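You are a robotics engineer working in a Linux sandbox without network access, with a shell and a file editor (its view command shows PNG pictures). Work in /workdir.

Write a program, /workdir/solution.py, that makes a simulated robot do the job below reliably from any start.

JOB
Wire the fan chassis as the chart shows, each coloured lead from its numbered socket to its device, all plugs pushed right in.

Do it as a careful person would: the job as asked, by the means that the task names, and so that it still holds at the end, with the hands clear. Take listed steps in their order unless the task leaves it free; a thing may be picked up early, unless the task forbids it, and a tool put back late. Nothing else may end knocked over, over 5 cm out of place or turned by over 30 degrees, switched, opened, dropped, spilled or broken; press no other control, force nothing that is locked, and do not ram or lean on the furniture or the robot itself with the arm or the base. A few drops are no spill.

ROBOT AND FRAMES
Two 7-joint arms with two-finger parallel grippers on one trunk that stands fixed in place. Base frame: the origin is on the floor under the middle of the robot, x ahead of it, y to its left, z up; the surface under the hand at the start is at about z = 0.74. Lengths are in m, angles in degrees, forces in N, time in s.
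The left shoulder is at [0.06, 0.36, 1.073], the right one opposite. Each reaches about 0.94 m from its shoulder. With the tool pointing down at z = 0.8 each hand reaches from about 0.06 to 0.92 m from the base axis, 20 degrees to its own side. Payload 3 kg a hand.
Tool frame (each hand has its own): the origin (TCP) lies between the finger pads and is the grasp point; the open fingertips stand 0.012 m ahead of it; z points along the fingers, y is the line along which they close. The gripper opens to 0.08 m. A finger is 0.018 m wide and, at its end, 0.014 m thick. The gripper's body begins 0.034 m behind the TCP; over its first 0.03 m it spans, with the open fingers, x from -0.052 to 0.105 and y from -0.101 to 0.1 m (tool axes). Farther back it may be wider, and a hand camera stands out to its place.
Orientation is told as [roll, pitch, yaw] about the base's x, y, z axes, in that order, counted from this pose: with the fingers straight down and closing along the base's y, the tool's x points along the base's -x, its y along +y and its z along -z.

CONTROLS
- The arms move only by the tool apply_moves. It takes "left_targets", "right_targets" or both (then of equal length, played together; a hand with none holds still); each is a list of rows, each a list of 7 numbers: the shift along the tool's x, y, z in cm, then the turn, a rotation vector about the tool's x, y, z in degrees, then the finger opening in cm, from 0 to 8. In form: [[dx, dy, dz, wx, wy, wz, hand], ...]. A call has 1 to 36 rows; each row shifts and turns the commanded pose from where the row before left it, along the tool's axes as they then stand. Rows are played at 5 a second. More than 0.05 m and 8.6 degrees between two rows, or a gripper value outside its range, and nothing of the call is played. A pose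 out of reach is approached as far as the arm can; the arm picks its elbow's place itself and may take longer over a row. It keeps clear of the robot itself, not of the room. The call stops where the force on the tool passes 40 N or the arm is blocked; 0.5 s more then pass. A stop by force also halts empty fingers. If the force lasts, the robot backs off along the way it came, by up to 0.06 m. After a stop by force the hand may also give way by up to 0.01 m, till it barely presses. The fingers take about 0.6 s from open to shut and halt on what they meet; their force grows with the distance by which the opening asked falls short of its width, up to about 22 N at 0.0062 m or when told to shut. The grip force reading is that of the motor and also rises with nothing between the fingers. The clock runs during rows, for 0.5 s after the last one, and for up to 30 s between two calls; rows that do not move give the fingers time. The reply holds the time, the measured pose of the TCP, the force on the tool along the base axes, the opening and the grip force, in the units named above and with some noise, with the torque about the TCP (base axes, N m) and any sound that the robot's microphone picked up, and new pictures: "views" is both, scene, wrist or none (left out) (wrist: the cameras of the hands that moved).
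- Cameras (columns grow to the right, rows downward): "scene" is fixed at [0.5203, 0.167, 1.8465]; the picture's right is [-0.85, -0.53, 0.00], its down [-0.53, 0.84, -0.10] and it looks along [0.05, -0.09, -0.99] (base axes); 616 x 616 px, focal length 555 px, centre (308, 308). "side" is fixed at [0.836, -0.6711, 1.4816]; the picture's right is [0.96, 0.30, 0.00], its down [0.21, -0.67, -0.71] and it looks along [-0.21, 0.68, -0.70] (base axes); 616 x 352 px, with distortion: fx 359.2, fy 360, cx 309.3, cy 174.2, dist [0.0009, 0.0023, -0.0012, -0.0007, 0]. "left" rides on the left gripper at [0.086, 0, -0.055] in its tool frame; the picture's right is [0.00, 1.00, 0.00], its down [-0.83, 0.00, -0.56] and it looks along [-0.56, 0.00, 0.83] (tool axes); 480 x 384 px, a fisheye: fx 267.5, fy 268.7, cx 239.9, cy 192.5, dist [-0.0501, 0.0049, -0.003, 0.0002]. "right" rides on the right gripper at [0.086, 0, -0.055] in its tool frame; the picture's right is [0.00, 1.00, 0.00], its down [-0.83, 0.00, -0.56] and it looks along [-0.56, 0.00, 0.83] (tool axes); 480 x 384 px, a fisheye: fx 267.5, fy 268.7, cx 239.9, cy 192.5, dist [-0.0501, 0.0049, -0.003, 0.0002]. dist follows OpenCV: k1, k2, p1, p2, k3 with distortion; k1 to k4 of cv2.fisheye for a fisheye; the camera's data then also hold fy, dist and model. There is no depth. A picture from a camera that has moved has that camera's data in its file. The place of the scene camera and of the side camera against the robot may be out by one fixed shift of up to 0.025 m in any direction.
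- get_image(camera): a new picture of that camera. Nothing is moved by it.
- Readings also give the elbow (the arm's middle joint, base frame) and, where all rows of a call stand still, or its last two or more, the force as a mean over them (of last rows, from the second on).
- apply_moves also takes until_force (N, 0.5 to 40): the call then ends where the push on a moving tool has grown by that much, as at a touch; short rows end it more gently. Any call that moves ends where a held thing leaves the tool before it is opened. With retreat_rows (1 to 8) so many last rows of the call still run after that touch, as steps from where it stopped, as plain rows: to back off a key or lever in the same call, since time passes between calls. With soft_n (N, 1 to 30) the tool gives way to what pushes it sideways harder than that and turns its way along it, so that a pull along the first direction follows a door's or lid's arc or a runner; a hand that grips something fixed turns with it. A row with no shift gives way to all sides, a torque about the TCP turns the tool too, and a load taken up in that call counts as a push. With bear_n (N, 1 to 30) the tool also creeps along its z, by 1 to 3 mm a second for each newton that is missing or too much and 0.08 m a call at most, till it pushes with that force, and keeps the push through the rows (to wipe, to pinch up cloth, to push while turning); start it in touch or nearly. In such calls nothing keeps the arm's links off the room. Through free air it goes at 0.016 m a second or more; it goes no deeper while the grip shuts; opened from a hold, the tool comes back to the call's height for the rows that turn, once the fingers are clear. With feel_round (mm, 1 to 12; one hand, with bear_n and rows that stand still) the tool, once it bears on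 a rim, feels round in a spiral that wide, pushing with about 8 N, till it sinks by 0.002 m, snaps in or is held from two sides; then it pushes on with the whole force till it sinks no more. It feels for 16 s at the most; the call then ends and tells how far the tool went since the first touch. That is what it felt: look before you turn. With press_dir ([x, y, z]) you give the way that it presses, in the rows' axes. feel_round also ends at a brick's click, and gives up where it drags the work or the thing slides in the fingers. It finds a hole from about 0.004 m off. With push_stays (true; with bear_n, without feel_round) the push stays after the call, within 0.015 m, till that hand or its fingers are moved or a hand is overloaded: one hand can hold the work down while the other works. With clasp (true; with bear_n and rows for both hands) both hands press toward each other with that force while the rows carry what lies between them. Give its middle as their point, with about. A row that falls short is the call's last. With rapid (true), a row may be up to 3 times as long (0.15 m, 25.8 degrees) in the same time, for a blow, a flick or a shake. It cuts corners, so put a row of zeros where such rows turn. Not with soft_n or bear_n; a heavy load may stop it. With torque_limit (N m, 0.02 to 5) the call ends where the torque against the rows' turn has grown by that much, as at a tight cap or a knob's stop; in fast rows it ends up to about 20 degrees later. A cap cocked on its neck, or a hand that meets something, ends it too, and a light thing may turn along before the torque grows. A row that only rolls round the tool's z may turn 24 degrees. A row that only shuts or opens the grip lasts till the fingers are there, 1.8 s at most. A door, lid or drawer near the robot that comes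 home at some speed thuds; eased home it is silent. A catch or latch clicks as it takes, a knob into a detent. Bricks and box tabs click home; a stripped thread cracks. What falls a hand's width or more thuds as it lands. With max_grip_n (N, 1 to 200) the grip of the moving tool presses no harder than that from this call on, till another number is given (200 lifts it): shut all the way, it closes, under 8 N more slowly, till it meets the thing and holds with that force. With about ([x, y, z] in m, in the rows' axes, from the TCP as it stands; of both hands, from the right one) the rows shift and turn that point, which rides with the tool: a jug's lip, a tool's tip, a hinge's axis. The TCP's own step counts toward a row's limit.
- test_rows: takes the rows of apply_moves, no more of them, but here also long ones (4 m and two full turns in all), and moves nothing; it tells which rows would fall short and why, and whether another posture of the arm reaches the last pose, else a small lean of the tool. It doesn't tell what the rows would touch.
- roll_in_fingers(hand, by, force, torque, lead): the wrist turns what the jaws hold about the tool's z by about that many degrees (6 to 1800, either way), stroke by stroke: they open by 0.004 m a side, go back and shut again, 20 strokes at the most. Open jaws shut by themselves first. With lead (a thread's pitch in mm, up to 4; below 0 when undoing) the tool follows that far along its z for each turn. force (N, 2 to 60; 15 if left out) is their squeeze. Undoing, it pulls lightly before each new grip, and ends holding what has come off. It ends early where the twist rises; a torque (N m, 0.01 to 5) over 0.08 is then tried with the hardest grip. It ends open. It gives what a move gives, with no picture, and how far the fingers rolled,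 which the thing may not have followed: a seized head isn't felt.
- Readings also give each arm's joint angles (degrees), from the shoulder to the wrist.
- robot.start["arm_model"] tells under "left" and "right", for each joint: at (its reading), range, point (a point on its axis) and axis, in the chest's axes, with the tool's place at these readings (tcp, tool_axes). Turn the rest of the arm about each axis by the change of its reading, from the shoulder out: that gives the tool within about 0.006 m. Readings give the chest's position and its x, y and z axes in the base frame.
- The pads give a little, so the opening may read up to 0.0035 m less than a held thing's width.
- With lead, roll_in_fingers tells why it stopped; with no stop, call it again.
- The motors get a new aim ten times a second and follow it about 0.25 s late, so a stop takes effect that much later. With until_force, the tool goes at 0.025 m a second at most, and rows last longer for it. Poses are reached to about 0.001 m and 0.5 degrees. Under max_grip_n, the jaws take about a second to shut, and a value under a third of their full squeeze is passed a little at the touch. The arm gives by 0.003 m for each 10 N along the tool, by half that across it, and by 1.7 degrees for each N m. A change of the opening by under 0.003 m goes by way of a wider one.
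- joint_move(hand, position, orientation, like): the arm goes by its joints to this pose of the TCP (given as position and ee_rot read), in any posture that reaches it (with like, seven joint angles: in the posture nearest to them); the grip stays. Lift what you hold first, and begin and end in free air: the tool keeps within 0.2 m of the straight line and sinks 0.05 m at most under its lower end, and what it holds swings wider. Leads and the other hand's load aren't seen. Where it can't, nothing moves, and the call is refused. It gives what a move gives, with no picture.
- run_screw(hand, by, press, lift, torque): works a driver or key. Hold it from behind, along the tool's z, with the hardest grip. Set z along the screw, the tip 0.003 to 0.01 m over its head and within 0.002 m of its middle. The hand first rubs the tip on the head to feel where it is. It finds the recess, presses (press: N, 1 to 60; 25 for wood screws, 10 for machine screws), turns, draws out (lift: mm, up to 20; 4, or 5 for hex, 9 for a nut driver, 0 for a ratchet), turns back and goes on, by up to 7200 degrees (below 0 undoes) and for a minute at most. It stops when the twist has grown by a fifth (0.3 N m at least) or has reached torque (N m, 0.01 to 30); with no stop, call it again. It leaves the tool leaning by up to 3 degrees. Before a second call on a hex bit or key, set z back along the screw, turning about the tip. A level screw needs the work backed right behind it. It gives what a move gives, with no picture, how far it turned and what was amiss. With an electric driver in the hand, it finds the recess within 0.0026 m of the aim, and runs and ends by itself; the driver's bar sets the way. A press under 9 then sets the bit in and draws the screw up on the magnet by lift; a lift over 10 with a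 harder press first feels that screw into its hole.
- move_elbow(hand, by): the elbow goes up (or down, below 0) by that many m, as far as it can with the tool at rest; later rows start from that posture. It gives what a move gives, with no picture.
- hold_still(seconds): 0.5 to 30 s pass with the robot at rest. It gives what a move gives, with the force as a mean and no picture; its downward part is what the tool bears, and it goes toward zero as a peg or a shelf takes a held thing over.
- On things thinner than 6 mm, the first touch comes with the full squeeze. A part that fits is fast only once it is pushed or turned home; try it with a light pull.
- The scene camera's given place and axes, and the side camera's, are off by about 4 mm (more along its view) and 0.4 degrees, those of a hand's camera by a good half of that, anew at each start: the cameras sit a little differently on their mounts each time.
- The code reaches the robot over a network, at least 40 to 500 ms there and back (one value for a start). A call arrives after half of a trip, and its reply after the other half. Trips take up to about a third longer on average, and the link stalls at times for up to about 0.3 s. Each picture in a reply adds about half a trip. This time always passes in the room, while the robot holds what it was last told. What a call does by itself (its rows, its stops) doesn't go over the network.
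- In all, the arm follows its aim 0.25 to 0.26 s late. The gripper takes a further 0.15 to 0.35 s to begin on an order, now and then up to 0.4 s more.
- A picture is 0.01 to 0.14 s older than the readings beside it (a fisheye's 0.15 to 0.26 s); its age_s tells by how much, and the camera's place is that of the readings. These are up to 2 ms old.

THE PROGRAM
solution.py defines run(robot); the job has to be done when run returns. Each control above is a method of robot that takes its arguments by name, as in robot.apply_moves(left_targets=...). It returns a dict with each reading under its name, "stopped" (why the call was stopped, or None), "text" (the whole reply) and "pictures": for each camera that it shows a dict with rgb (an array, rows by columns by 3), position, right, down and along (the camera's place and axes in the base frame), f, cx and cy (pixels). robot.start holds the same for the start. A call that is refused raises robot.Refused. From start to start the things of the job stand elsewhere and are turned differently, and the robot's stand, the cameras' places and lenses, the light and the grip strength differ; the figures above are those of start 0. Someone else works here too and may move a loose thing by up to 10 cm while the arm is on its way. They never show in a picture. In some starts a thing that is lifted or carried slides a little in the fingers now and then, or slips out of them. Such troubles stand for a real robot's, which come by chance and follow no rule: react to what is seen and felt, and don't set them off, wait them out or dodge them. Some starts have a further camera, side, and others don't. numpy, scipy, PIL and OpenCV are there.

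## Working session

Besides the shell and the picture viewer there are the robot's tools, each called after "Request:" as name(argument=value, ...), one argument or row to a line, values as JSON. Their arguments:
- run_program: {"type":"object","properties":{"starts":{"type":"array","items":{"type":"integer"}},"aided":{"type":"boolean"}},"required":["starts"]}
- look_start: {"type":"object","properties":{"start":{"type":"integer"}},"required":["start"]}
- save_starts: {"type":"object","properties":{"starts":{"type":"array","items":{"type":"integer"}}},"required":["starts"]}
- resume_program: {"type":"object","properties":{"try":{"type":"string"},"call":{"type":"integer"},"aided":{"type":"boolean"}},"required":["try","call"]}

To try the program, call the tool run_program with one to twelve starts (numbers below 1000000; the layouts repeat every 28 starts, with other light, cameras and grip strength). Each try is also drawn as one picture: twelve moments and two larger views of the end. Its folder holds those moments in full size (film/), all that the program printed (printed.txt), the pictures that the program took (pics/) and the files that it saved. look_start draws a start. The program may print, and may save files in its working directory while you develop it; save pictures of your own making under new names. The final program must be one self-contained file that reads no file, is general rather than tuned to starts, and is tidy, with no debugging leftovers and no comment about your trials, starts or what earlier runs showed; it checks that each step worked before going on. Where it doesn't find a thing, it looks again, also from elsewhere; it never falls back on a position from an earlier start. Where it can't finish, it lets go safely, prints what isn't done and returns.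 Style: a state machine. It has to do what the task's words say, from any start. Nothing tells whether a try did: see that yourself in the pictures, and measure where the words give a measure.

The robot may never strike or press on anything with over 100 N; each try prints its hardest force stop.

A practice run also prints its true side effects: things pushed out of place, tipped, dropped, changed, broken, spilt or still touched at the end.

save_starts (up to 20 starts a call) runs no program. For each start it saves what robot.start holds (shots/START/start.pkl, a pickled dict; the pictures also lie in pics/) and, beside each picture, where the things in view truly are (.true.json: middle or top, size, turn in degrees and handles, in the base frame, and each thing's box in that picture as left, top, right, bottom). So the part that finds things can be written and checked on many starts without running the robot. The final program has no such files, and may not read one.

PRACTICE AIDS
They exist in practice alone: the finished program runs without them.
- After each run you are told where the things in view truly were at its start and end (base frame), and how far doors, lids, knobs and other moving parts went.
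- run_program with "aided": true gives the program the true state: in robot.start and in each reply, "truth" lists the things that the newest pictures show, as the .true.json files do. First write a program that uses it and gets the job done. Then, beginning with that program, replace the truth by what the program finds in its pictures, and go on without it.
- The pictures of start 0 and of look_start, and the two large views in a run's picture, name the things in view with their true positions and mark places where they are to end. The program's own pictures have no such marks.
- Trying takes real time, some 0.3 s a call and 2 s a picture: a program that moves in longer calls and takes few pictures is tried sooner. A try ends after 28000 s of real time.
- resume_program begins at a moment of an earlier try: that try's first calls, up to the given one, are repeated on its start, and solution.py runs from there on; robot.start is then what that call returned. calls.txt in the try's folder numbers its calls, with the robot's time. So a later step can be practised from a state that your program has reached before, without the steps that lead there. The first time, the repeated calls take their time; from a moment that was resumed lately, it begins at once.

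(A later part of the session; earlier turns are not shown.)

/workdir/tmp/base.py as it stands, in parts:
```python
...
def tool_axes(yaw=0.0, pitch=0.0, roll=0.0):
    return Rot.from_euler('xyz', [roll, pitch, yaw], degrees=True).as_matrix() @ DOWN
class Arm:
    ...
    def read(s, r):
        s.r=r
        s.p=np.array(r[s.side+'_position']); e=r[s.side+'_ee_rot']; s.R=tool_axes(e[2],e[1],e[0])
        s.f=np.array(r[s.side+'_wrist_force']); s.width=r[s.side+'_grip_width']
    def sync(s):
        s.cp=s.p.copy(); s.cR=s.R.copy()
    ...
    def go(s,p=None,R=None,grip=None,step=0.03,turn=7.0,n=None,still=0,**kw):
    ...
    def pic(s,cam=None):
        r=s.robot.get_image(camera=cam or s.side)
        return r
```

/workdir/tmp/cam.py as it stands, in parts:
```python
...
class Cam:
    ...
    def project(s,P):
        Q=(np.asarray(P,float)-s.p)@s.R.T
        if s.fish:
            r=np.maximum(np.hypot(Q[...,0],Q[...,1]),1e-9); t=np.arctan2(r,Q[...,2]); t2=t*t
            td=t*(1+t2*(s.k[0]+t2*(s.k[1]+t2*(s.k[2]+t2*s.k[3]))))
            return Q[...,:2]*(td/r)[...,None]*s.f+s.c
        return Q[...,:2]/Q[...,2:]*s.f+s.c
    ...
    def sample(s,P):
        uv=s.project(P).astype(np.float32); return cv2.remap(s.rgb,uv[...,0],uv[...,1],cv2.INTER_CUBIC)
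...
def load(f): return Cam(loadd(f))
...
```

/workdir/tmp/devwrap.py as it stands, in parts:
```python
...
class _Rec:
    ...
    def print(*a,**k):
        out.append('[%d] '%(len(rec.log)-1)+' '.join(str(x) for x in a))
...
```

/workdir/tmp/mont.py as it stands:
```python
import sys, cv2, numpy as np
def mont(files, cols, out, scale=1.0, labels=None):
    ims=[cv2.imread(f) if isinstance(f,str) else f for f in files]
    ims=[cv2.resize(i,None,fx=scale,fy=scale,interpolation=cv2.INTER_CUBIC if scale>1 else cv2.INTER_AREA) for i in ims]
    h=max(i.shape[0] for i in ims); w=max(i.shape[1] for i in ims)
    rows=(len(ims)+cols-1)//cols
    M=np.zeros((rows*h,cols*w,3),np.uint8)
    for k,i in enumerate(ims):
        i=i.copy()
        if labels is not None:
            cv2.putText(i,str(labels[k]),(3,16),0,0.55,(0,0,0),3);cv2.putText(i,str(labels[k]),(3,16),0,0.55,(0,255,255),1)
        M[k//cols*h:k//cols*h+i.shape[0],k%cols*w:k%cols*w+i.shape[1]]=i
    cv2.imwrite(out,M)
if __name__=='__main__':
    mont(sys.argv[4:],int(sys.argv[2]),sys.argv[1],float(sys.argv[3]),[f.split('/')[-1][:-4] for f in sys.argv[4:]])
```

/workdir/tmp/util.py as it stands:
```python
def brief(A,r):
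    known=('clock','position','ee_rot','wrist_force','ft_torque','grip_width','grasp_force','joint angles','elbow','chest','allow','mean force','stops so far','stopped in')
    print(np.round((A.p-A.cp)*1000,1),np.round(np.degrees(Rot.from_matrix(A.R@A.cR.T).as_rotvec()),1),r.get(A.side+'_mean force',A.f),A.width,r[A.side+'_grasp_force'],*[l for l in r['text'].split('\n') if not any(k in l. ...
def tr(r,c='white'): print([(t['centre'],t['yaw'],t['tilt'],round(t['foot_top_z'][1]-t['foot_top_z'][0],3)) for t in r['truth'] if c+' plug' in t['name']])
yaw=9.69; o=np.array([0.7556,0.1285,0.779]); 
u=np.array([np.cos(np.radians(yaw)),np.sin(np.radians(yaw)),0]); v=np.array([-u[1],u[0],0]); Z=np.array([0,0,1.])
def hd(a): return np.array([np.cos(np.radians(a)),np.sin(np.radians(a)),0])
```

Request:
run_program(
  starts=[0],
  aided=true,
)

```text
start 0: the program ran to its end; ended at 52 s after 37 calls; force stops 0; side effects: none; picture: runs/007_start0/film.png
truly, at the start (base frame, m): red lead middle [0.56, 0.247, 0.743]; red plug middle [0.577, 0.404, 0.746], turned 2.0 degrees; red plug middle [0.534, 0.089, 0.746], turned 175.0 degrees; blue lead middle [0.592, -0.08, 0.743]; blue plug middle [0.597, 0.08, 0.746], turned -2.0 degrees; blue plug middle [0.586, -0.241, 0.746], turned 178.0 degrees; white lead middle [0.623, -0.228, 0.743]; white plug middle [0.664, -0.072, 0.746], turned -14.0 degrees; white plug middle [0.583, -0.384, 0.746], turned 165.0 degrees; yellow lead middle [0.672, 0.276, 0.743]; yellow plug middle [0.675, 0.437, 0.746], turned -1.0 degrees; yellow plug middle [0.67, 0.115, 0.746], turned 179.0 degrees; black lead middle [0.557, 0.328, 0.744]; black plug middle [0.535, 0.487, 0.746], turned 0.0 degrees; black plug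 middle [0.586, 0.169, 0.746], turned -175.0 degrees; fan chassis middle [0.811, 0.137, 0.787], turned -80.0 degrees
truly, at the end (base frame, m): red lead middle [0.56, 0.247, 0.743]; red plug middle [0.577, 0.404, 0.746], turned 2.0 degrees; red plug middle [0.534, 0.089, 0.746], turned 175.0 degrees; blue lead middle [0.587, -0.053, 0.743]; blue plug middle [0.598, 0.105, 0.746], turned -9.0 degrees; blue plug middle [0.596, -0.214, 0.746], turned -172.0 degrees; white lead middle [0.637, 0.016, 0.746]; white plug middle [0.723, 0.149, 0.747], turned -48.0 degrees; white plug middle [0.606, -0.136, 0.746], turned 178.0 degrees; yellow lead middle [0.672, 0.276, 0.743]; yellow plug middle [0.675, 0.437, 0.746], turned -1.0 degrees; yellow plug middle [0.67, 0.115, 0.746], turned 179.0 degrees; black lead middle [0.557, 0.328, 0.744]; black plug middle [0.535, 0.487, 0.746], turned 0.0 degrees; black plug middle [0.586, 0.169, 0.746], turned -175.0 degrees; fan chassis middle [0.812, 0.137, 0.787], turned -80.0 degrees
[35] REACH , approached as far as the arm can: row 1 (row 1: joint 4 at its end (1 is at the shoulder); short by 0.021 m and 0.0 degrees)
right joints allow a turn about t
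[36] [([0.723, 0.149, 0.747], -48.0, 84, 0.017), ([0.606, -0.136, 0.746], 178.0, 90, 0.012)]
```

```bash
cd /workdir; d=$(ls -d runs/* | tail -1); cat $d/log.txt; python3 tmp/mont.py tmp/m2.png 4 0.9 $(ls $d/pics/*.png | grep -v 000_ | grep -v scene)
```

```text
[5] [ 1.4 -0.4  0.3] [-0.1 -0.1  0.2] [0.04, 0.17, -0.23] 0.0298 0.0
[6] [ 1.3 -0.5  1.2] [-0.1 -0.1  0.2] [0.06, 0.19, -0.13] 0.0298 0.0
[7] [ 1.3 -0.5  0.8] [-0.2 -0.   0.2] [-0.18, 0.01, 1.72] 0.0298 0.0
[8] [ 1.2 -0.5  1.8] [-0.2 -0.   0.2] [0.61, -1.06, 2.68] 0.0296 0.1
[9] [ 1.3 -0.5  2.8] [-0.2  0.   0.2] [-0.6, -2.09, 6.48] 0.0298 0.2
[10] [ 0.6  0.3 -0.2] [-0.2 -0.   0.2] [0.15, -0.68, 0.79] 0.0298 0.4
[11] [ 0.6  0.3 -0.2] [-0.2 -0.   0.2] [-0.08, 0.0, 0.06] 0.0143 22.0
[12] [([0.665, -0.072, 0.746], -15.0, 91, 0.013), ([0.583, -0.384, 0.746], 165.0, 90, 0.012)]
[13] [-1.4  1.1 -0.9] [-0.1 -0.1  0.2] [-0.4  0.7 -1.7] 0.0143 21.6
[14] [([0.663, -0.072, 0.785], -15.0, 91, 0.013), ([0.584, -0.38, 0.746], 164.0, 90, 0.012)]
[16] [ 1.8  1.  -2.5] [ 0. -0.  0.] [-1.1 -0.4 -0.1] 0.0143 22.3
[17] [([0.702, 0.12, 0.777], -81.0, 91, 0.013), ([0.607, -0.151, 0.746], -177.0, 90, 0.012)]
[20] [-0.6  0.6 -1.3] [-0.1 -0.  -0. ] [0.5 0.4 0.7] 0.0143 21.7
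[21] [([0.731, 0.125, 0.778], -81.0, 91, 0.013), ([0.606, -0.139, 0.746], 176.0, 90, 0.012)]
[22] [-0.2  0.4 -0.1] [-0.   0.1  0. ] [-3.01, -0.32, 0.54] 0.0143 22.4
[22] depth [-0.0242  0.0005 -0.0001]
[23] [-2.2  0.4 -0.3] [-0.1  0.3 -0. ] [-9.71, -3.97, 1.8] 0.0143 22.1
[23] depth [-0.0241  0.0008 -0.0003]
[24] [-4.   0.6 -0.7] [-0.3  0.5 -0.1] [-20.47, -7.36, 4.15] 0.0143 21.9
[24] depth [-0.0238  0.0012 -0.0007]
[25] [-5.8  0.8 -0.9] [-0.3  0.7 -0.1] [-25.51, -9.14, 3.54] 0.0143 21.7
[25] depth [-0.0235  0.0018 -0.0009]
[26] [-6.3  1.3 -2. ] [-0.3  0.9 -0. ] [-26.18, -9.01, 2.56] 0.0143 22.3
[26] depth [-0.022   0.0023 -0.002 ]
[27] [-6.8  1.6 -2.3] [-0.4  1.  -0. ] [-25.88, -6.86, 2.07] 0.0143 21.9
[27] depth [-0.0204  0.0027 -0.0023]
[28] [-8.   1.6 -2.2] [-0.3  1.   0.1] [-27.16, -6.38, 1.85] 0.0143 22.0
[28] depth [-0.0196  0.0029 -0.0022]
[29] REACH , approached as far as the arm can: row 2 (row 2: the arm is stretched; short by 0.003 m and 0.0 degrees)
right joints allow a turn about the tool's z of: [90.0
[29] [0. 0. 0.] [0. 0. 0.] [-26.   -5.4   1. ] 0.0143 22.4 right hand out of reach, approached as far as the arm can: row 2 (row 2: the arm is stretched; short by 0.003 m and 0.0 degrees)
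[29] depth [-0.0196  0.003  -0.0023]
[30] [([0.736, 0.128, 0.777], -81.0, 92, 0.014), ([0.606, -0.135, 0.746], 174.0, 90, 0.012)]
[31] [-0.1  0.1 -0.4] [-0.   0.1  0. ] [-0.58, 0.06, 0.11] 0.0235 0.1
[32] [([0.723, 0.149, 0.747], -48.0, 84, 0.017), ([0.606, -0.136, 0.746], 178.0, 90, 0.012)]
[34] [([0.723, 0.149, 0.747], -48.0, 84, 0.017), ([0.606, -0.136, 0.746], 178.0, 90, 0.012)]
[35] REACH , approached as far as the arm can: row 1 (row 1: joint 4 at its end (1 is at the shoulder); short by 0.021 m and 0.0 degrees)
right joints allow a turn about t
[36] [([0.723, 0.149, 0.747], -48.0, 84, 0.017), ([0.606, -0.136, 0.746], 178.0, 90, 0.012)]
```

View /workdir/tmp/m2.png

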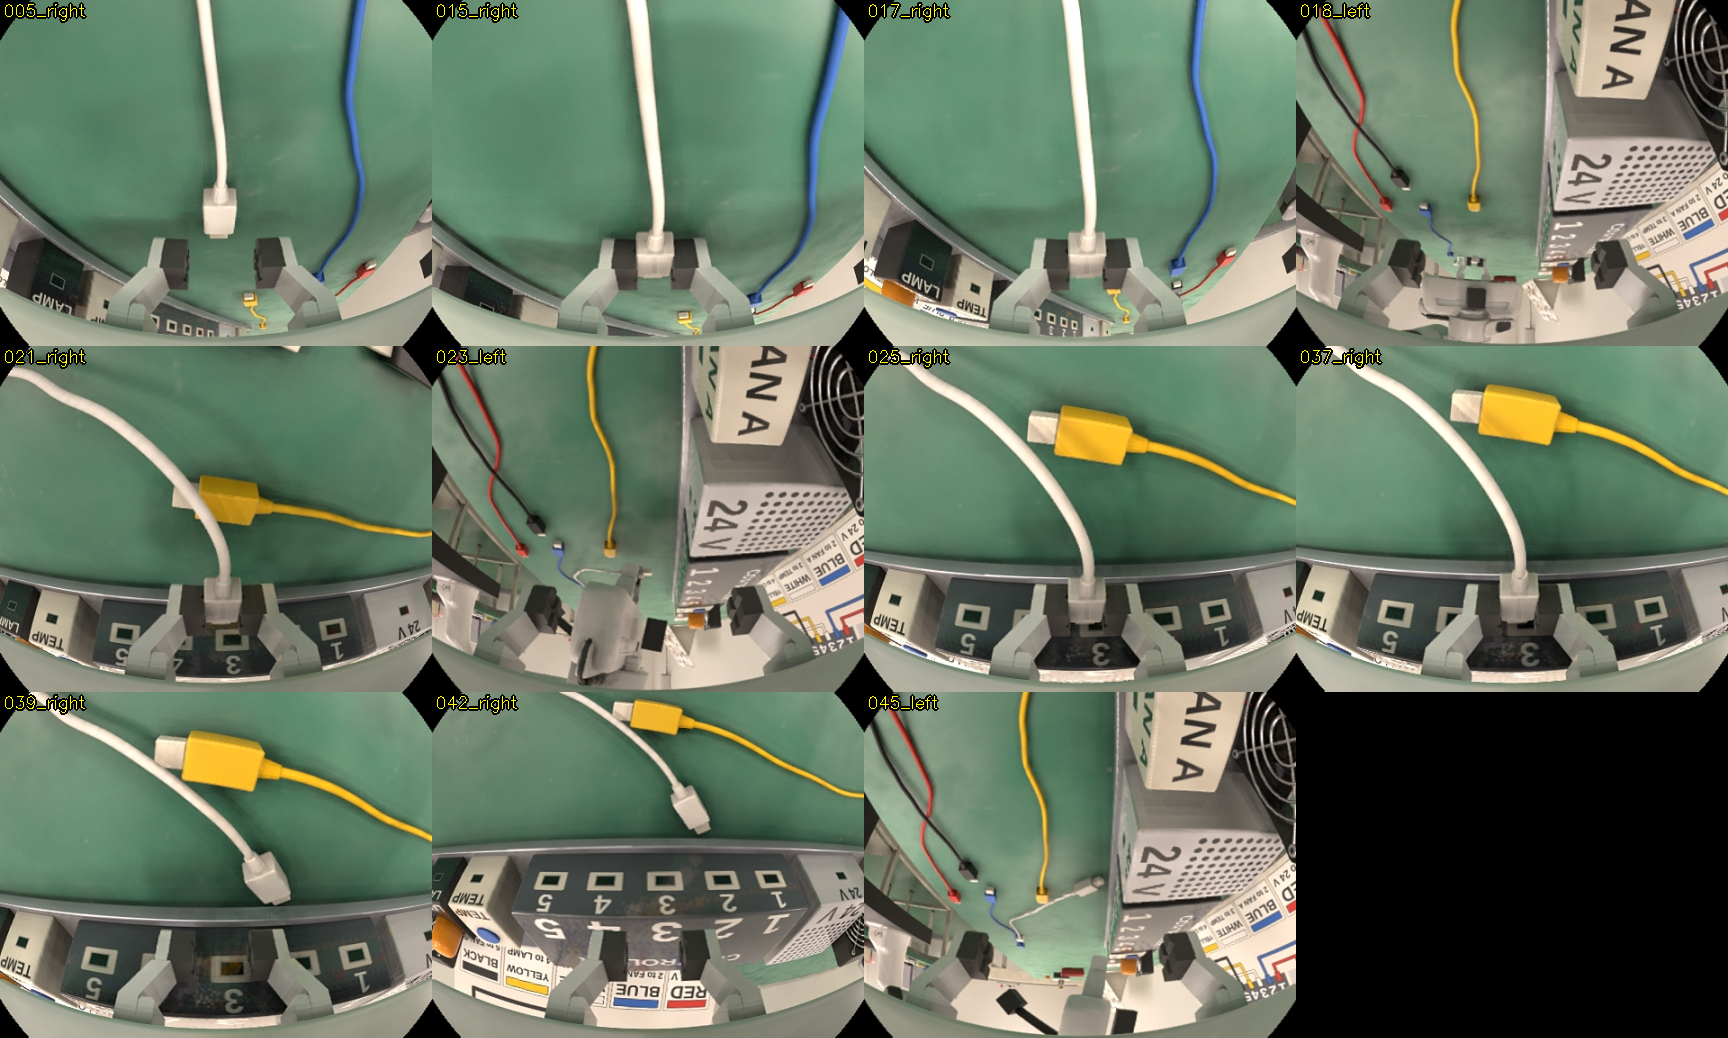

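```bash
cd /workdir; cat > tmp/e4.py <<'E'
def run(robot):
    B=Arm(robot,'left'); A=Arm(robot,'right'); A.grip=0
    S=o+0.0078*Z; R=tool_axes(yaw,-12); M=np.array([u,v,Z])
    r=A.go(S-0.026*u,R,step=0.015,still=1); brief(A,r); print('depth',M@(A.p-S))
    for k in range(2):
        r=robot.apply_moves(right_targets=[[0]*7]*5,bear_n=18,feel_round=4,press_dir=[float(x) for x in A.cR.T@u]); A.read(r); A.sync(); brief(A,r); print(r['stopped'],r['clock'],'depth',M@(A.p-S), r['right_ee_rot'])
        tr(A.pic())
        if (M@(A.p-S))[0]>-0.018: break
    r=A.go(A.p,grip=2.3,still=3); brief(A,r); tr(A.pic())
    r=A.go(A.p+0.03*Z-0.01*u,still=1); tr(A.pic())
    r=A.go([0.5,-0.3,1.05]); tr(A.pic('scene')); B.pic()
E
cat tmp/base.py tmp/util.py tmp/e4.py tmp/devwrap.py > solution.py
```

```text
(no output)
```

Request:
resume_program(
  try="007_start0",
  call=21,
  aided=true,
)

```text
start 0: the program ran to its end; ended at 78 s after 12 calls; force stops 0; side effects: none; picture: runs/008_start0/film.png
truly, at the start (base frame, m): red lead middle [0.56, 0.247, 0.743]; red plug middle [0.577, 0.404, 0.746], turned 2.0 degrees; red plug middle [0.534, 0.089, 0.746], turned 175.0 degrees; blue lead middle [0.592, -0.08, 0.743]; blue plug middle [0.597, 0.08, 0.746], turned -2.0 degrees; blue plug middle [0.586, -0.241, 0.746], turned 178.0 degrees; white lead middle [0.623, -0.228, 0.743]; white plug middle [0.664, -0.072, 0.746], turned -14.0 degrees; white plug middle [0.583, -0.384, 0.746], turned 165.0 degrees; yellow lead middle [0.672, 0.276, 0.743]; yellow plug middle [0.675, 0.437, 0.746], turned -1.0 degrees; yellow plug middle [0.67, 0.115, 0.746], turned 179.0 degrees; black lead middle [0.557, 0.328, 0.744]; black plug middle [0.535,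 0.487, 0.746], turned 0.0 degrees; black plug middle [0.586, 0.169, 0.746], turned -175.0 degrees; fan chassis middle [0.811, 0.137, 0.787], turned -80.0 degrees
truly, at the end (base frame, m): red lead middle [0.56, 0.247, 0.743]; red plug middle [0.577, 0.404, 0.746], turned 2.0 degrees; red plug middle [0.534, 0.089, 0.746], turned 175.0 degrees; blue lead middle [0.586, -0.053, 0.743]; blue plug middle [0.598, 0.105, 0.746], turned -9.0 degrees; blue plug middle [0.596, -0.214, 0.746], turned -173.0 degrees; white lead middle [0.636, 0.02, 0.746]; white plug middle [0.717, 0.157, 0.747], turned -39.0 degrees; white plug middle [0.606, -0.132, 0.746], turned 180.0 degrees; yellow lead middle [0.672, 0.276, 0.743]; yellow plug middle [0.675, 0.437, 0.746], turned -1.0 degrees; yellow plug middle [0.67, 0.115, 0.746], turned 180.0 degrees; black lead middle [0.557, 0.328, 0.744]; black plug middle [0.535, 0.487, 0.746], turned 0.0 degrees; black plug middle [0.586, 0.169, 0.746], turned -175.0 degrees; fan chassis middle [0.811, 0.137, 0.787], turned -80.0 degrees
[9] [([0.717, 0.157, 0.747], -39.0, 84, 0.016), ([0.606, -0.132, 0.746], 180.0, 90, 0.012)]
[11] [([0.717, 0.157, 0.747], -39.0, 84, 0.016), ([0.606, -0.132, 0.746], 180.0, 90, 0.012)]
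```

```bash
cd /workdir; d=$(ls -d runs/* | tail -1); echo $d; cat $d/log.txt; python3 tmp/mont.py tmp/m2.png 3 1 $(ls $d/pics/*.png | tail -5)
```

```text
runs/008_start0
[1] [1.3 0.3 1.4] [-0.1 -0.  -0. ] [-0.4 -0.3 -0.8] 0.0147 21.8
[1] depth [-0.0246  0.      0.0014]
[2] [0. 0. 0.] [0. 0. 0.] [-7.68, -1.37, 0.22] 0.0147 22.4 the right tool went since the first touch: [0.0001, -0.0004, 0.0011]
[2] None 49.8 depth [-0.0239  0.0002  0.0015] [1.0, -11.6, 9.9]
[3] [([0.735, 0.125, 0.781], -80.0, 91, 0.013), ([0.606, -0.132, 0.746], 177.0, 90, 0.012)]
[4] [0. 0. 0.] [0. 0. 0.] [-7.99, -1.27, 0.31] 0.0147 22.3 the right tool went since the first touch: [0.0001, -0.0006, 0.0007]
[4] None 67.3 depth [-0.024  -0.0005  0.0024] [0.8, -11.8, 9.9]
[5] [([0.735, 0.125, 0.781], -80.0, 91, 0.013), ([0.606, -0.131, 0.746], 178.0, 90, 0.012)]
[6] [-0.1  0.1  0. ] [0. 0. 0.] [0.11, -0.09, 0.08] 0.0234 0.1
[7] [([0.717, 0.157, 0.747], -39.0, 84, 0.016), ([0.606, -0.132, 0.746], 180.0, 90, 0.012)]
[9] [([0.717, 0.157, 0.747], -39.0, 84, 0.016), ([0.606, -0.132, 0.746], 180.0, 90, 0.012)]
[11] [([0.717, 0.157, 0.747], -39.0, 84, 0.016), ([0.606, -0.132, 0.746], 180.0, 90, 0.012)]
```

View /workdir/tmp/m2.png

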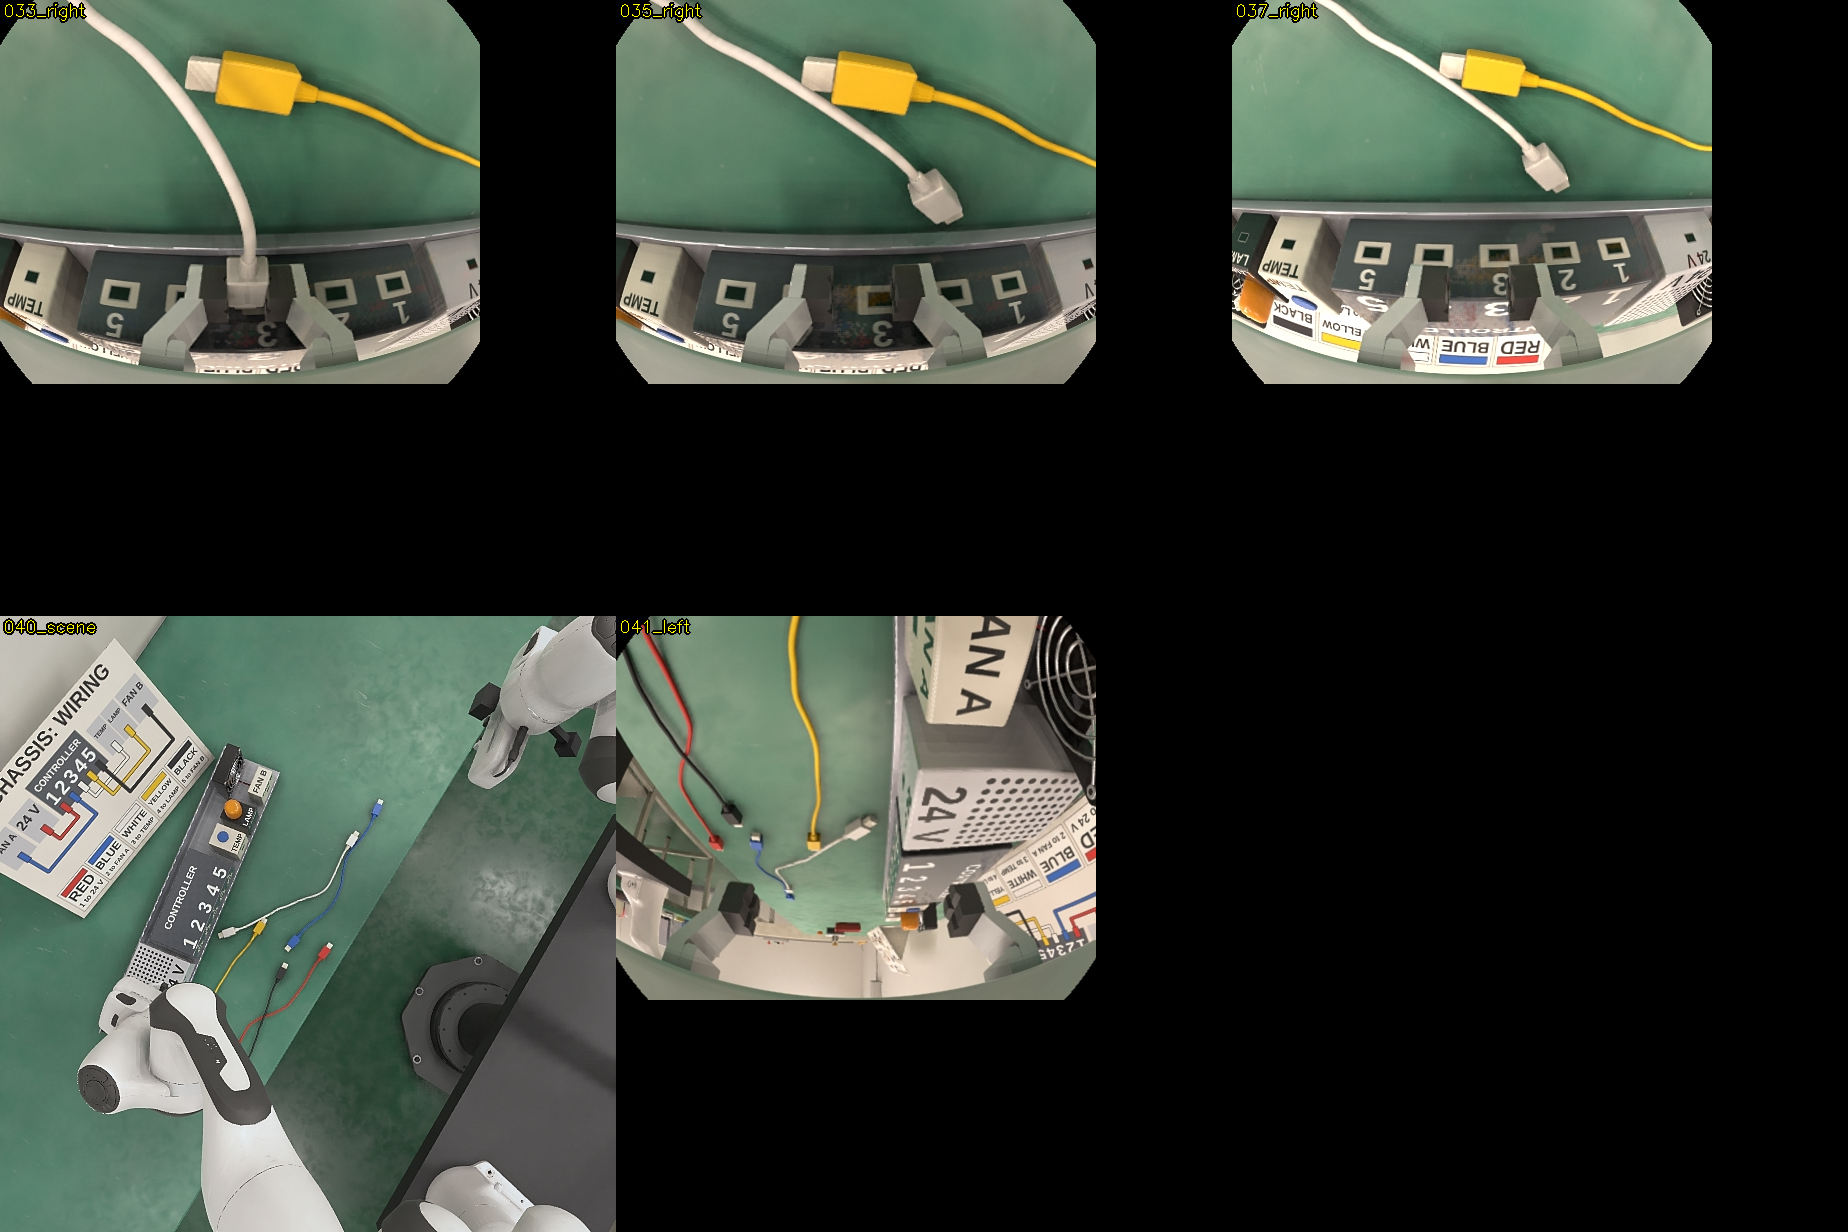

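```bash
cd /workdir; echo "o=o+0.009*v" >> tmp/util.py; cat > tmp/e4.py <<'E'
def run(robot):
    B=Arm(robot,'left'); A=Arm(robot,'right'); A.grip=0
    S0=o+0.0080*Z-0.036*v; R=tool_axes(yaw+0.5,-12); M=np.array([u,v,Z])
    def probe(dv,dz,ds):
        S=S0+dv*v+dz*Z; print('PROBE',dv,dz)
        r=A.go(S-0.028*u,R,step=0.015,still=1)
        for d in ds:
            r=A.go(S-d*u,R,step=0.002,still=3,until_force=20); print(np.round(1000*M@(A.p-S0),1),np.round(M@r.get('right_mean force',A.f),1),[l for l in r['text'].split('\n') if 'sound' in l or 'heard' in l or 'click' in l])
        return S
    for dv,dz in ((0.003,0),(-0.003,0),(0,0.003),(0,-0.003),(0.0018,0),(-0.0018,0),(0,0.0018),(0,-0.0018)):
        S=probe(dv,dz,(0.025,0.022,0.020)); A.go(S-0.028*u,step=0.002)
    probe(0,0,(0.024,0.022,0.020,0.018,0.016,0.014,0.012,0.010,0.009,0.015,0.016))
    tr(A.pic())
    r=A.go(A.p,grip=2.3,still=3); brief(A,r); tr(A.pic())
    r=A.go(A.p+0.03*Z-0.01*u,still=1); tr(A.pic())
    r=A.go([0.5,-0.3,1.05]); tr(A.pic('scene'))
E
cat tmp/base.py tmp/util.py tmp/e4.py tmp/devwrap.py > solution.py
```

```text
(no output)
```

Request:
resume_program(
  try="007_start0",
  call=21,
  aided=true,
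)

```text
start 0: the program ran to its end; ended at 130 s after 59 calls; force stops 0; side effects: none; picture: runs/009_start0/film.png
truly, at the start (base frame, m): red lead middle [0.56, 0.247, 0.743]; red plug middle [0.577, 0.404, 0.746], turned 2.0 degrees; red plug middle [0.534, 0.089, 0.746], turned 175.0 degrees; blue lead middle [0.592, -0.08, 0.743]; blue plug middle [0.597, 0.08, 0.746], turned -2.0 degrees; blue plug middle [0.586, -0.241, 0.746], turned 178.0 degrees; white lead middle [0.623, -0.228, 0.743]; white plug middle [0.664, -0.072, 0.746], turned -14.0 degrees; white plug middle [0.583, -0.384, 0.746], turned 165.0 degrees; yellow lead middle [0.672, 0.276, 0.743]; yellow plug middle [0.675, 0.437, 0.746], turned -1.0 degrees; yellow plug middle [0.67, 0.115, 0.746], turned 179.0 degrees; black lead middle [0.557, 0.328, 0.744]; black plug middle [0.535, 0.487, 0.746], turned 0.0 degrees; black plug middle [0.586, 0.169, 0.746], turned -175.0 degrees; fan chassis middle [0.811, 0.137, 0.787], turned -80.0 degrees
truly, at the end (base frame, m): red lead middle [0.56, 0.247, 0.743]; red plug middle [0.577, 0.404, 0.746], turned 2.0 degrees; red plug middle [0.534, 0.089, 0.746], turned 175.0 degrees; blue lead middle [0.587, -0.053, 0.743]; blue plug middle [0.598, 0.105, 0.746], turned -9.0 degrees; blue plug middle [0.596, -0.214, 0.746], turned -172.0 degrees; white lead middle [0.638, 0.006, 0.754]; white plug middle [0.75, 0.1, 0.78], turned -80.0 degrees; white plug middle [0.606, -0.14, 0.746], turned -178.0 degrees; yellow lead middle [0.672, 0.276, 0.743]; yellow plug middle [0.675, 0.437, 0.746], turned -1.0 degrees; yellow plug middle [0.67, 0.115, 0.746], turned 179.0 degrees; black lead middle [0.557, 0.328, 0.744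]; black plug middle [0.535, 0.487, 0.746], turned 0.0 degrees; black plug middle [0.586, 0.169, 0.746], turned -175.0 degrees; fan chassis middle [0.811, 0.137, 0.787], turned -80.0 degrees
[57] [([0.75, 0.1, 0.78], -80.0, 92, 0.013), ([0.606, -0.14, 0.746], -178.0, 90, 0.012)]
[59] [([0.75, 0.1, 0.78], -80.0, 92, 0.013), ([0.606, -0.14, 0.746], -178.0, 90, 0.012)]
```

```bash
cd /workdir; d=$(ls -d runs/* | tail -1); echo $d; cat $d/log.txt; python3 tmp/mont.py tmp/m2.png 4 0.75 $(ls $d/pics/*.png | tail -4)
```

```text
runs/009_start0
[0] PROBE 0.003 0
[2] [-24.    3.2   0.8] [-1.2  0.4  0. ] []
[3] [-23.9   3.2   0.8] [-8.8 -0.1  1.2] []
[4] [-23.8   3.4   0.6] [-17.9  -2.    3.4] []
[5] PROBE -0.003 0
[7] [-24.8  -4.    1.1] [ 0.3 -0.   0. ] []
[8] [-23.8  -3.1   0.7] [-6.3 -0.7  0.8] []
[9] [-23.4  -2.7  -0.1] [-15.8  -1.1   1.6] []
[10] PROBE 0 0.003
[12] [-25.1  -1.5   3.3] [ 0.2 -0.1  0.1] []
[13] [-23.   -1.4   0.9] [-2.6  0.6 -2.6] []
[14] [-21.5  -1.    0.9] [-3.7  2.5 -4.3] []
[15] PROBE 0 -0.003
[17] [-25.6  -0.9  -2. ] [-0.2  0.2 -0.2] []
[18] [-23.9  -0.5  -2.1] [-7.6 -0.9  0.5] []
[19] [-23.6  -0.   -2.9] [-12.   -0.9   1.8] []
[20] PROBE 0.0018 0
[22] [-24.9   0.9   1.2] [-0.1 -0.1 -0.2] []
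[23] [-22.2  -0.1   0.7] [-2.9 -0.1 -0. ] []
[24] [-20.4  -0.    0.8] [-2.8 -0.6 -0.4] []
[25] PROBE -0.0018 0
[27] [-24.   -2.8   0.9] [-0.5  0.2 -0.3] []
[28] [-22.2  -1.1   1. ] [-7.5  0.7 -0.8] []
[29] [-20.4  -0.7   0.6] [-3.9  1.6 -0.6] []
[30] PROBE 0 0.0018
[32] [-24.1  -0.6   2.8] [-0.3  0.1  0.1] []
[33] [-22.1  -0.9   1.4] [-3.2  0.8 -1.8] []
[34] [-21.1  -0.7   1.6] [-4.   0.5 -2.8] []
[35] PROBE 0 -0.0018
[37] [-23.9  -0.7  -1.4] [ 0.1 -0.  -0.4] []
[38] [-23.5  -0.1  -1.6] [-7.8 -1.3  1.2] []
[39] [-23.3   1.1  -2.2] [-14.8  -2.2   1.6] []
[40] PROBE 0 0
[42] [-23.9  -1.1   0.9] [ 0.1  0.3 -0.1] []
[43] [-22.   -0.6   0.6] [-2.6  0.5  0. ] []
[44] [-21.2  -0.7   0.5] [-4.   0.4  0.1] []
[45] [-20.1  -0.7   0.9] [-4.7  0.9  0.7] []
[46] [-18.   -0.5   0.6] [-10.   -0.9   2.8] []
[47] [-15.1  -0.2   0.7] [-7.8 -0.2  1.7] ['heard: snap']
[48] [-13.7  -0.3   0.8] [-10.1  -0.2   1.2] []
[49] [-13.6  -0.2   0.8] [-19.1  -3.1   4.1] []
[50] [-13.1  -0.3   0.8] [-27.8  -5.8   6.2] []
[51] [-13.3  -0.4   0.6] [ 1.4  0.4 -2.9] []
[52] [-13.4  -0.4   0.5] [ 4.3  2.1 -2. ] []
[53] [([0.75, 0.1, 0.78], -80.0, 91, 0.013), ([0.606, -0.14, 0.746], -178.0, 90, 0.012)]
[54] [ 1.1 -1.3  0.8] [ 0.  -0.2  0.1] [-0.11, -0.61, -0.25] 0.0234 0.1
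[55] [([0.75, 0.1, 0.78], -80.0, 92, 0.013), ([0.606, -0.14, 0.746], -178.0, 90, 0.012)]
[57] [([0.75, 0.1, 0.78], -80.0, 92, 0.013), ([0.606, -0.14, 0.746], -178.0, 90, 0.012)]
[59] [([0.75, 0.1, 0.78], -80.0, 92, 0.013), ([0.606, -0.14, 0.746], -178.0, 90, 0.012)]
```

View /workdir/tmp/m2.png

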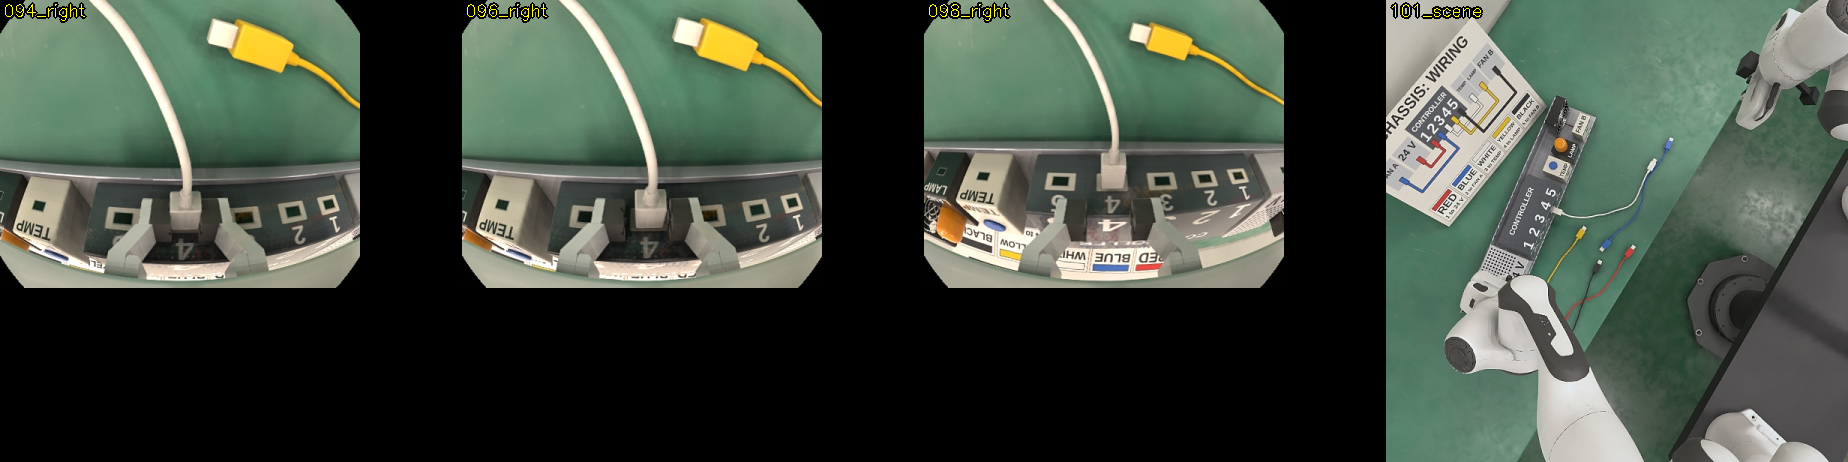

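```bash
cd /workdir; cat > tmp/t5.py <<'E'
from cam import *; from base import *; from mont import mont
import glob
ims=[]; TR={}
for i in range(28):
    r=pickle.load(open(f'shots/{i}/start.pkl','rb'))
    T={}
    for f in glob.glob(f'shots/{i}/pics/*.true.json'):
        for t in json.load(open(f))['things']: T[t['name'],tuple(t['centre'])]=t
    TR[i]=list(T.values())
    ch=[t for t in T.values() if 'chassis' in t['name']]
    if not ch: print(i,'no chassis',sorted(set(k[0] for k in T if 'plug' not in k[0] and 'lead' not in k[0]))); continue
    ch=ch[0]; y=np.radians(ch['yaw']+90); u=np.array([np.cos(y),np.sin(y),0]); v=np.array([-u[1],u[0],0]); o=np.array(ch['centre'])-0.056*u+0.009*v; o[2]=0.742
    vv,uu=np.meshgrid(np.arange(.62,-.62,-1/380),np.arange(.04,-.36,-1/380))
    P=o+uu[...,None]*u+vv[...,None]*v
    L=Cam(r['pictures']['left']);R=Cam(r['pictures']['right'])
    im=np.where((P[...,1]>(L.p[1]+R.p[1])/2)[...,None],L.sample(P),R.sample(P))[...,::-1].copy()
    for d in (0.11,0.2): im[int((.04+d)*380),::4]=255
    ims.append((i,im))
pickle.dump(TR,open('tmp/truth.pkl','wb'))
mont([b for a,b in ims],4,'tmp/m.png',1,[a for a,b in ims])
E
python3 tmp/t5.py
```

```text
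3 no chassis []
6 no chassis []
7 no chassis []
9 no chassis []
12 no chassis []
14 no chassis []
22 no chassis []
25 no chassis []
27 no chassis []
```

View /workdir/tmp/m.png

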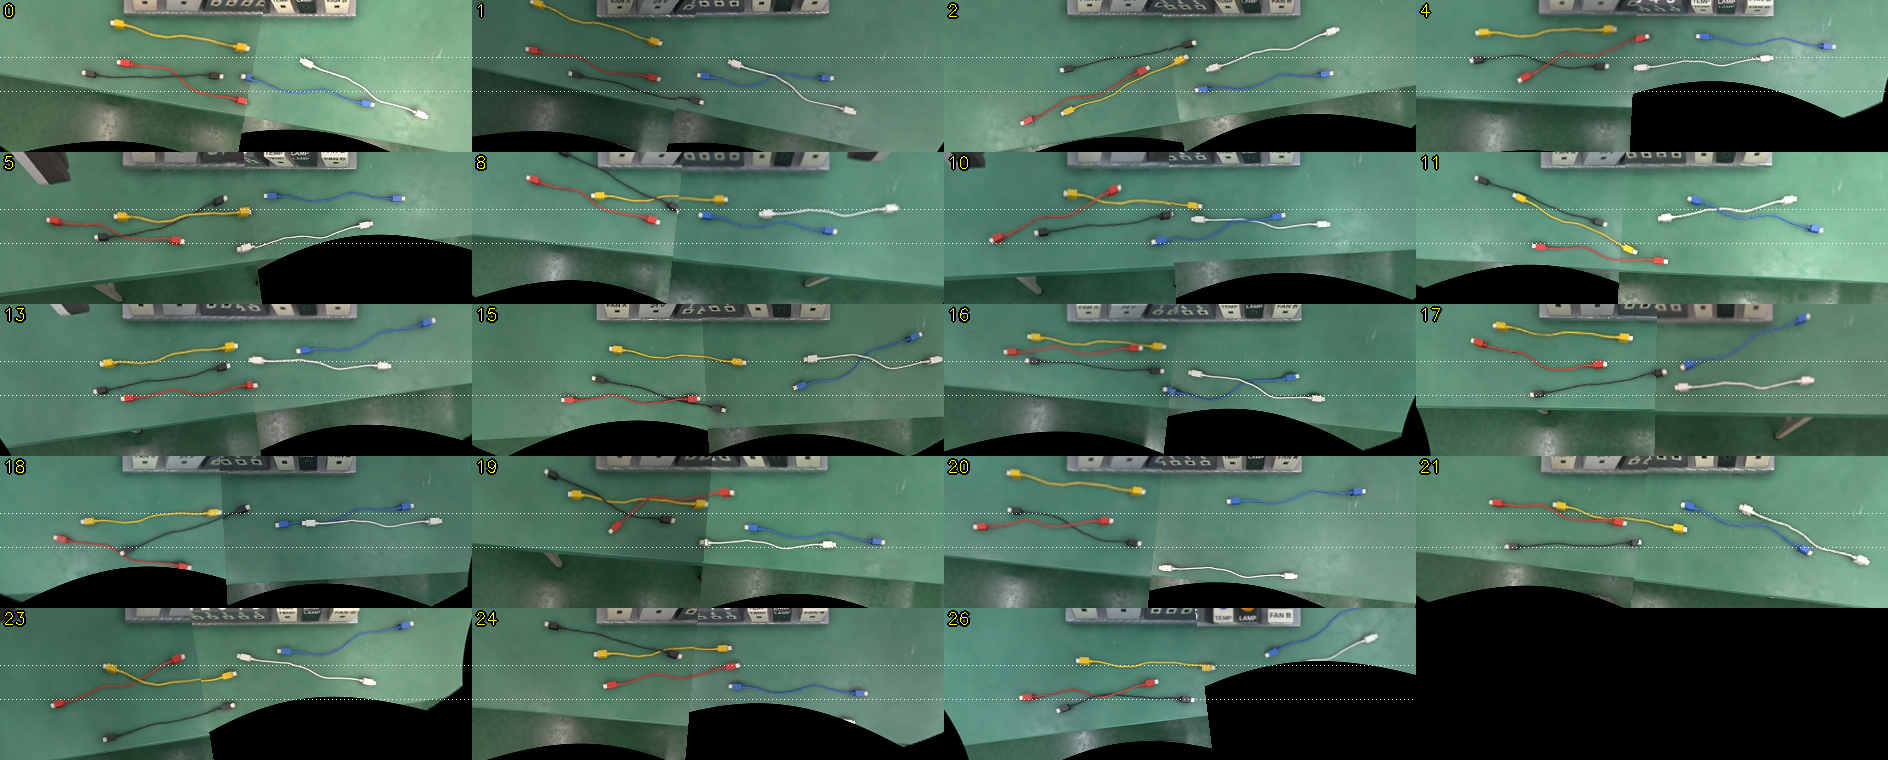

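```bash
cd /workdir; cat > tmp/t6.py <<'E'
from cam import *; from base import *; from recio import *; from mont import mont
import copy
x=np.load('tmp/cal0.npy')
def cor(c,x):
    d=copy.copy(c); d.p=c.p+c.R.T@x[4:7]; d.R=Rot.from_rotvec(x[7:10]).as_matrix()@c.R; return d
def toolcam(f):
    c=load(f); c.p=np.array([0.086,0,-0.0536]); c.R=np.array([[0,1,0],[-0.8269,0,-0.5624],[-0.5624,0,0.8269]]); return cor(c,x)
ims=[]
for f,w in (('runs/004_start0/pics/032_right.png',0.04),('runs/003_start0/pics/016_right.png',0.04),('runs/007_start0/pics/005_right.png',0.0149)):
    c=toolcam(f)
    for s in (1,-1):
        yy,zz=np.meshgrid(np.arange(-.005,.030,1/12000),np.arange(.015,-.030,-1/12000))
        im=c.sample(np.stack([0*yy+0.009,s*(yy+w),zz],-1)).copy()
        im[::60,::3]=(255,0,0); im[::3,::60]=(255,0,0); ims.append(im[...,::-1])
mont(ims[::2]+ims[1::2],3,'tmp/m.png')
TR=pickle.load(open('tmp/truth.pkl','rb')); D={}
for i in range(28):
    r=pickle.load(open(f'shots/{i}/start.pkl','rb'))
    for s in ('left','right'):
        c=Cam(r['pictures'][s])
        for t in TR[i]:
            if 'plug' in t['name']:
                a=np.radians(t['yaw']+90); d=np.array([np.cos(a),np.sin(a),0]); n=np.array([-d[1],d[0],0]); P=np.array(t['centre'])
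                uv=c.project(P)
                if not(60<uv[0]<420 and 20<uv[1]<240): continue
                px=c.sample(np.array([[P+[0,0,.006],P+0.016*d+[0,0,.003],P+0.03*d+0.025*n,P+0.03*d-0.025*n,P+0.045*d]]))[0].astype(float)
                bg=np.median(px[2:],0)
                f=lambda q:np.array([np.log((q[0]+8)/(q[1]+8)),np.log((q[2]+8)/(q[1]+8)),np.log(q.mean()/bg.mean()),q.mean()])
                D.setdefault(t['name'],[]).append(f(px[0])); D.setdefault('nose',[]).append(f(px[1])); D.setdefault('bg',[]).append(f(bg))
np.set_printoptions(precision=2,suppress=True,linewidth=200)
for k,v in D.items(): print(k,len(v),np.percentile(v,[2,50,98],axis=0).T.tolist().__repr__()[:0],*np.percentile(v,[2,50,98],axis=0).T)
E
python3 tmp/t6.py
```

```text
red plug 69  [0.53 0.95 1.07] [-0.17 -0.08 -0.  ] [-0.    0.06  0.14] [ 82.68 112.67 140.09]
nose 341  [-0.35  0.    0.3 ] [-0.43 -0.07  0.02] [-0.19  0.67  0.84] [ 86.67 210.   253.47]
bg 341  [-0.49 -0.39 -0.25] [-0.22 -0.16 -0.1 ] [0. 0. 0.] [ 79.73 105.67 151.73]
blue plug 65  [-0.5  -0.37 -0.21] [0.16 0.47 0.56] [0.   0.13 0.21] [100.47 127.   180.55]
yellow plug 71  [0.06 0.18 0.26] [-1.44 -1.16 -0.58] [0.26 0.4  0.51] [111.6 155.  193. ]
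black plug 75  [-0.22  0.    0.06] [-0.11  0.    0.06] [-0.68 -0.48 -0.22] [42.33 66.33 96.01]
white plug 61  [-0.13  0.    0.05] [-0.07 -0.03  0.02] [0.34 0.73 0.86] [167.53 230.67 254.67]
```

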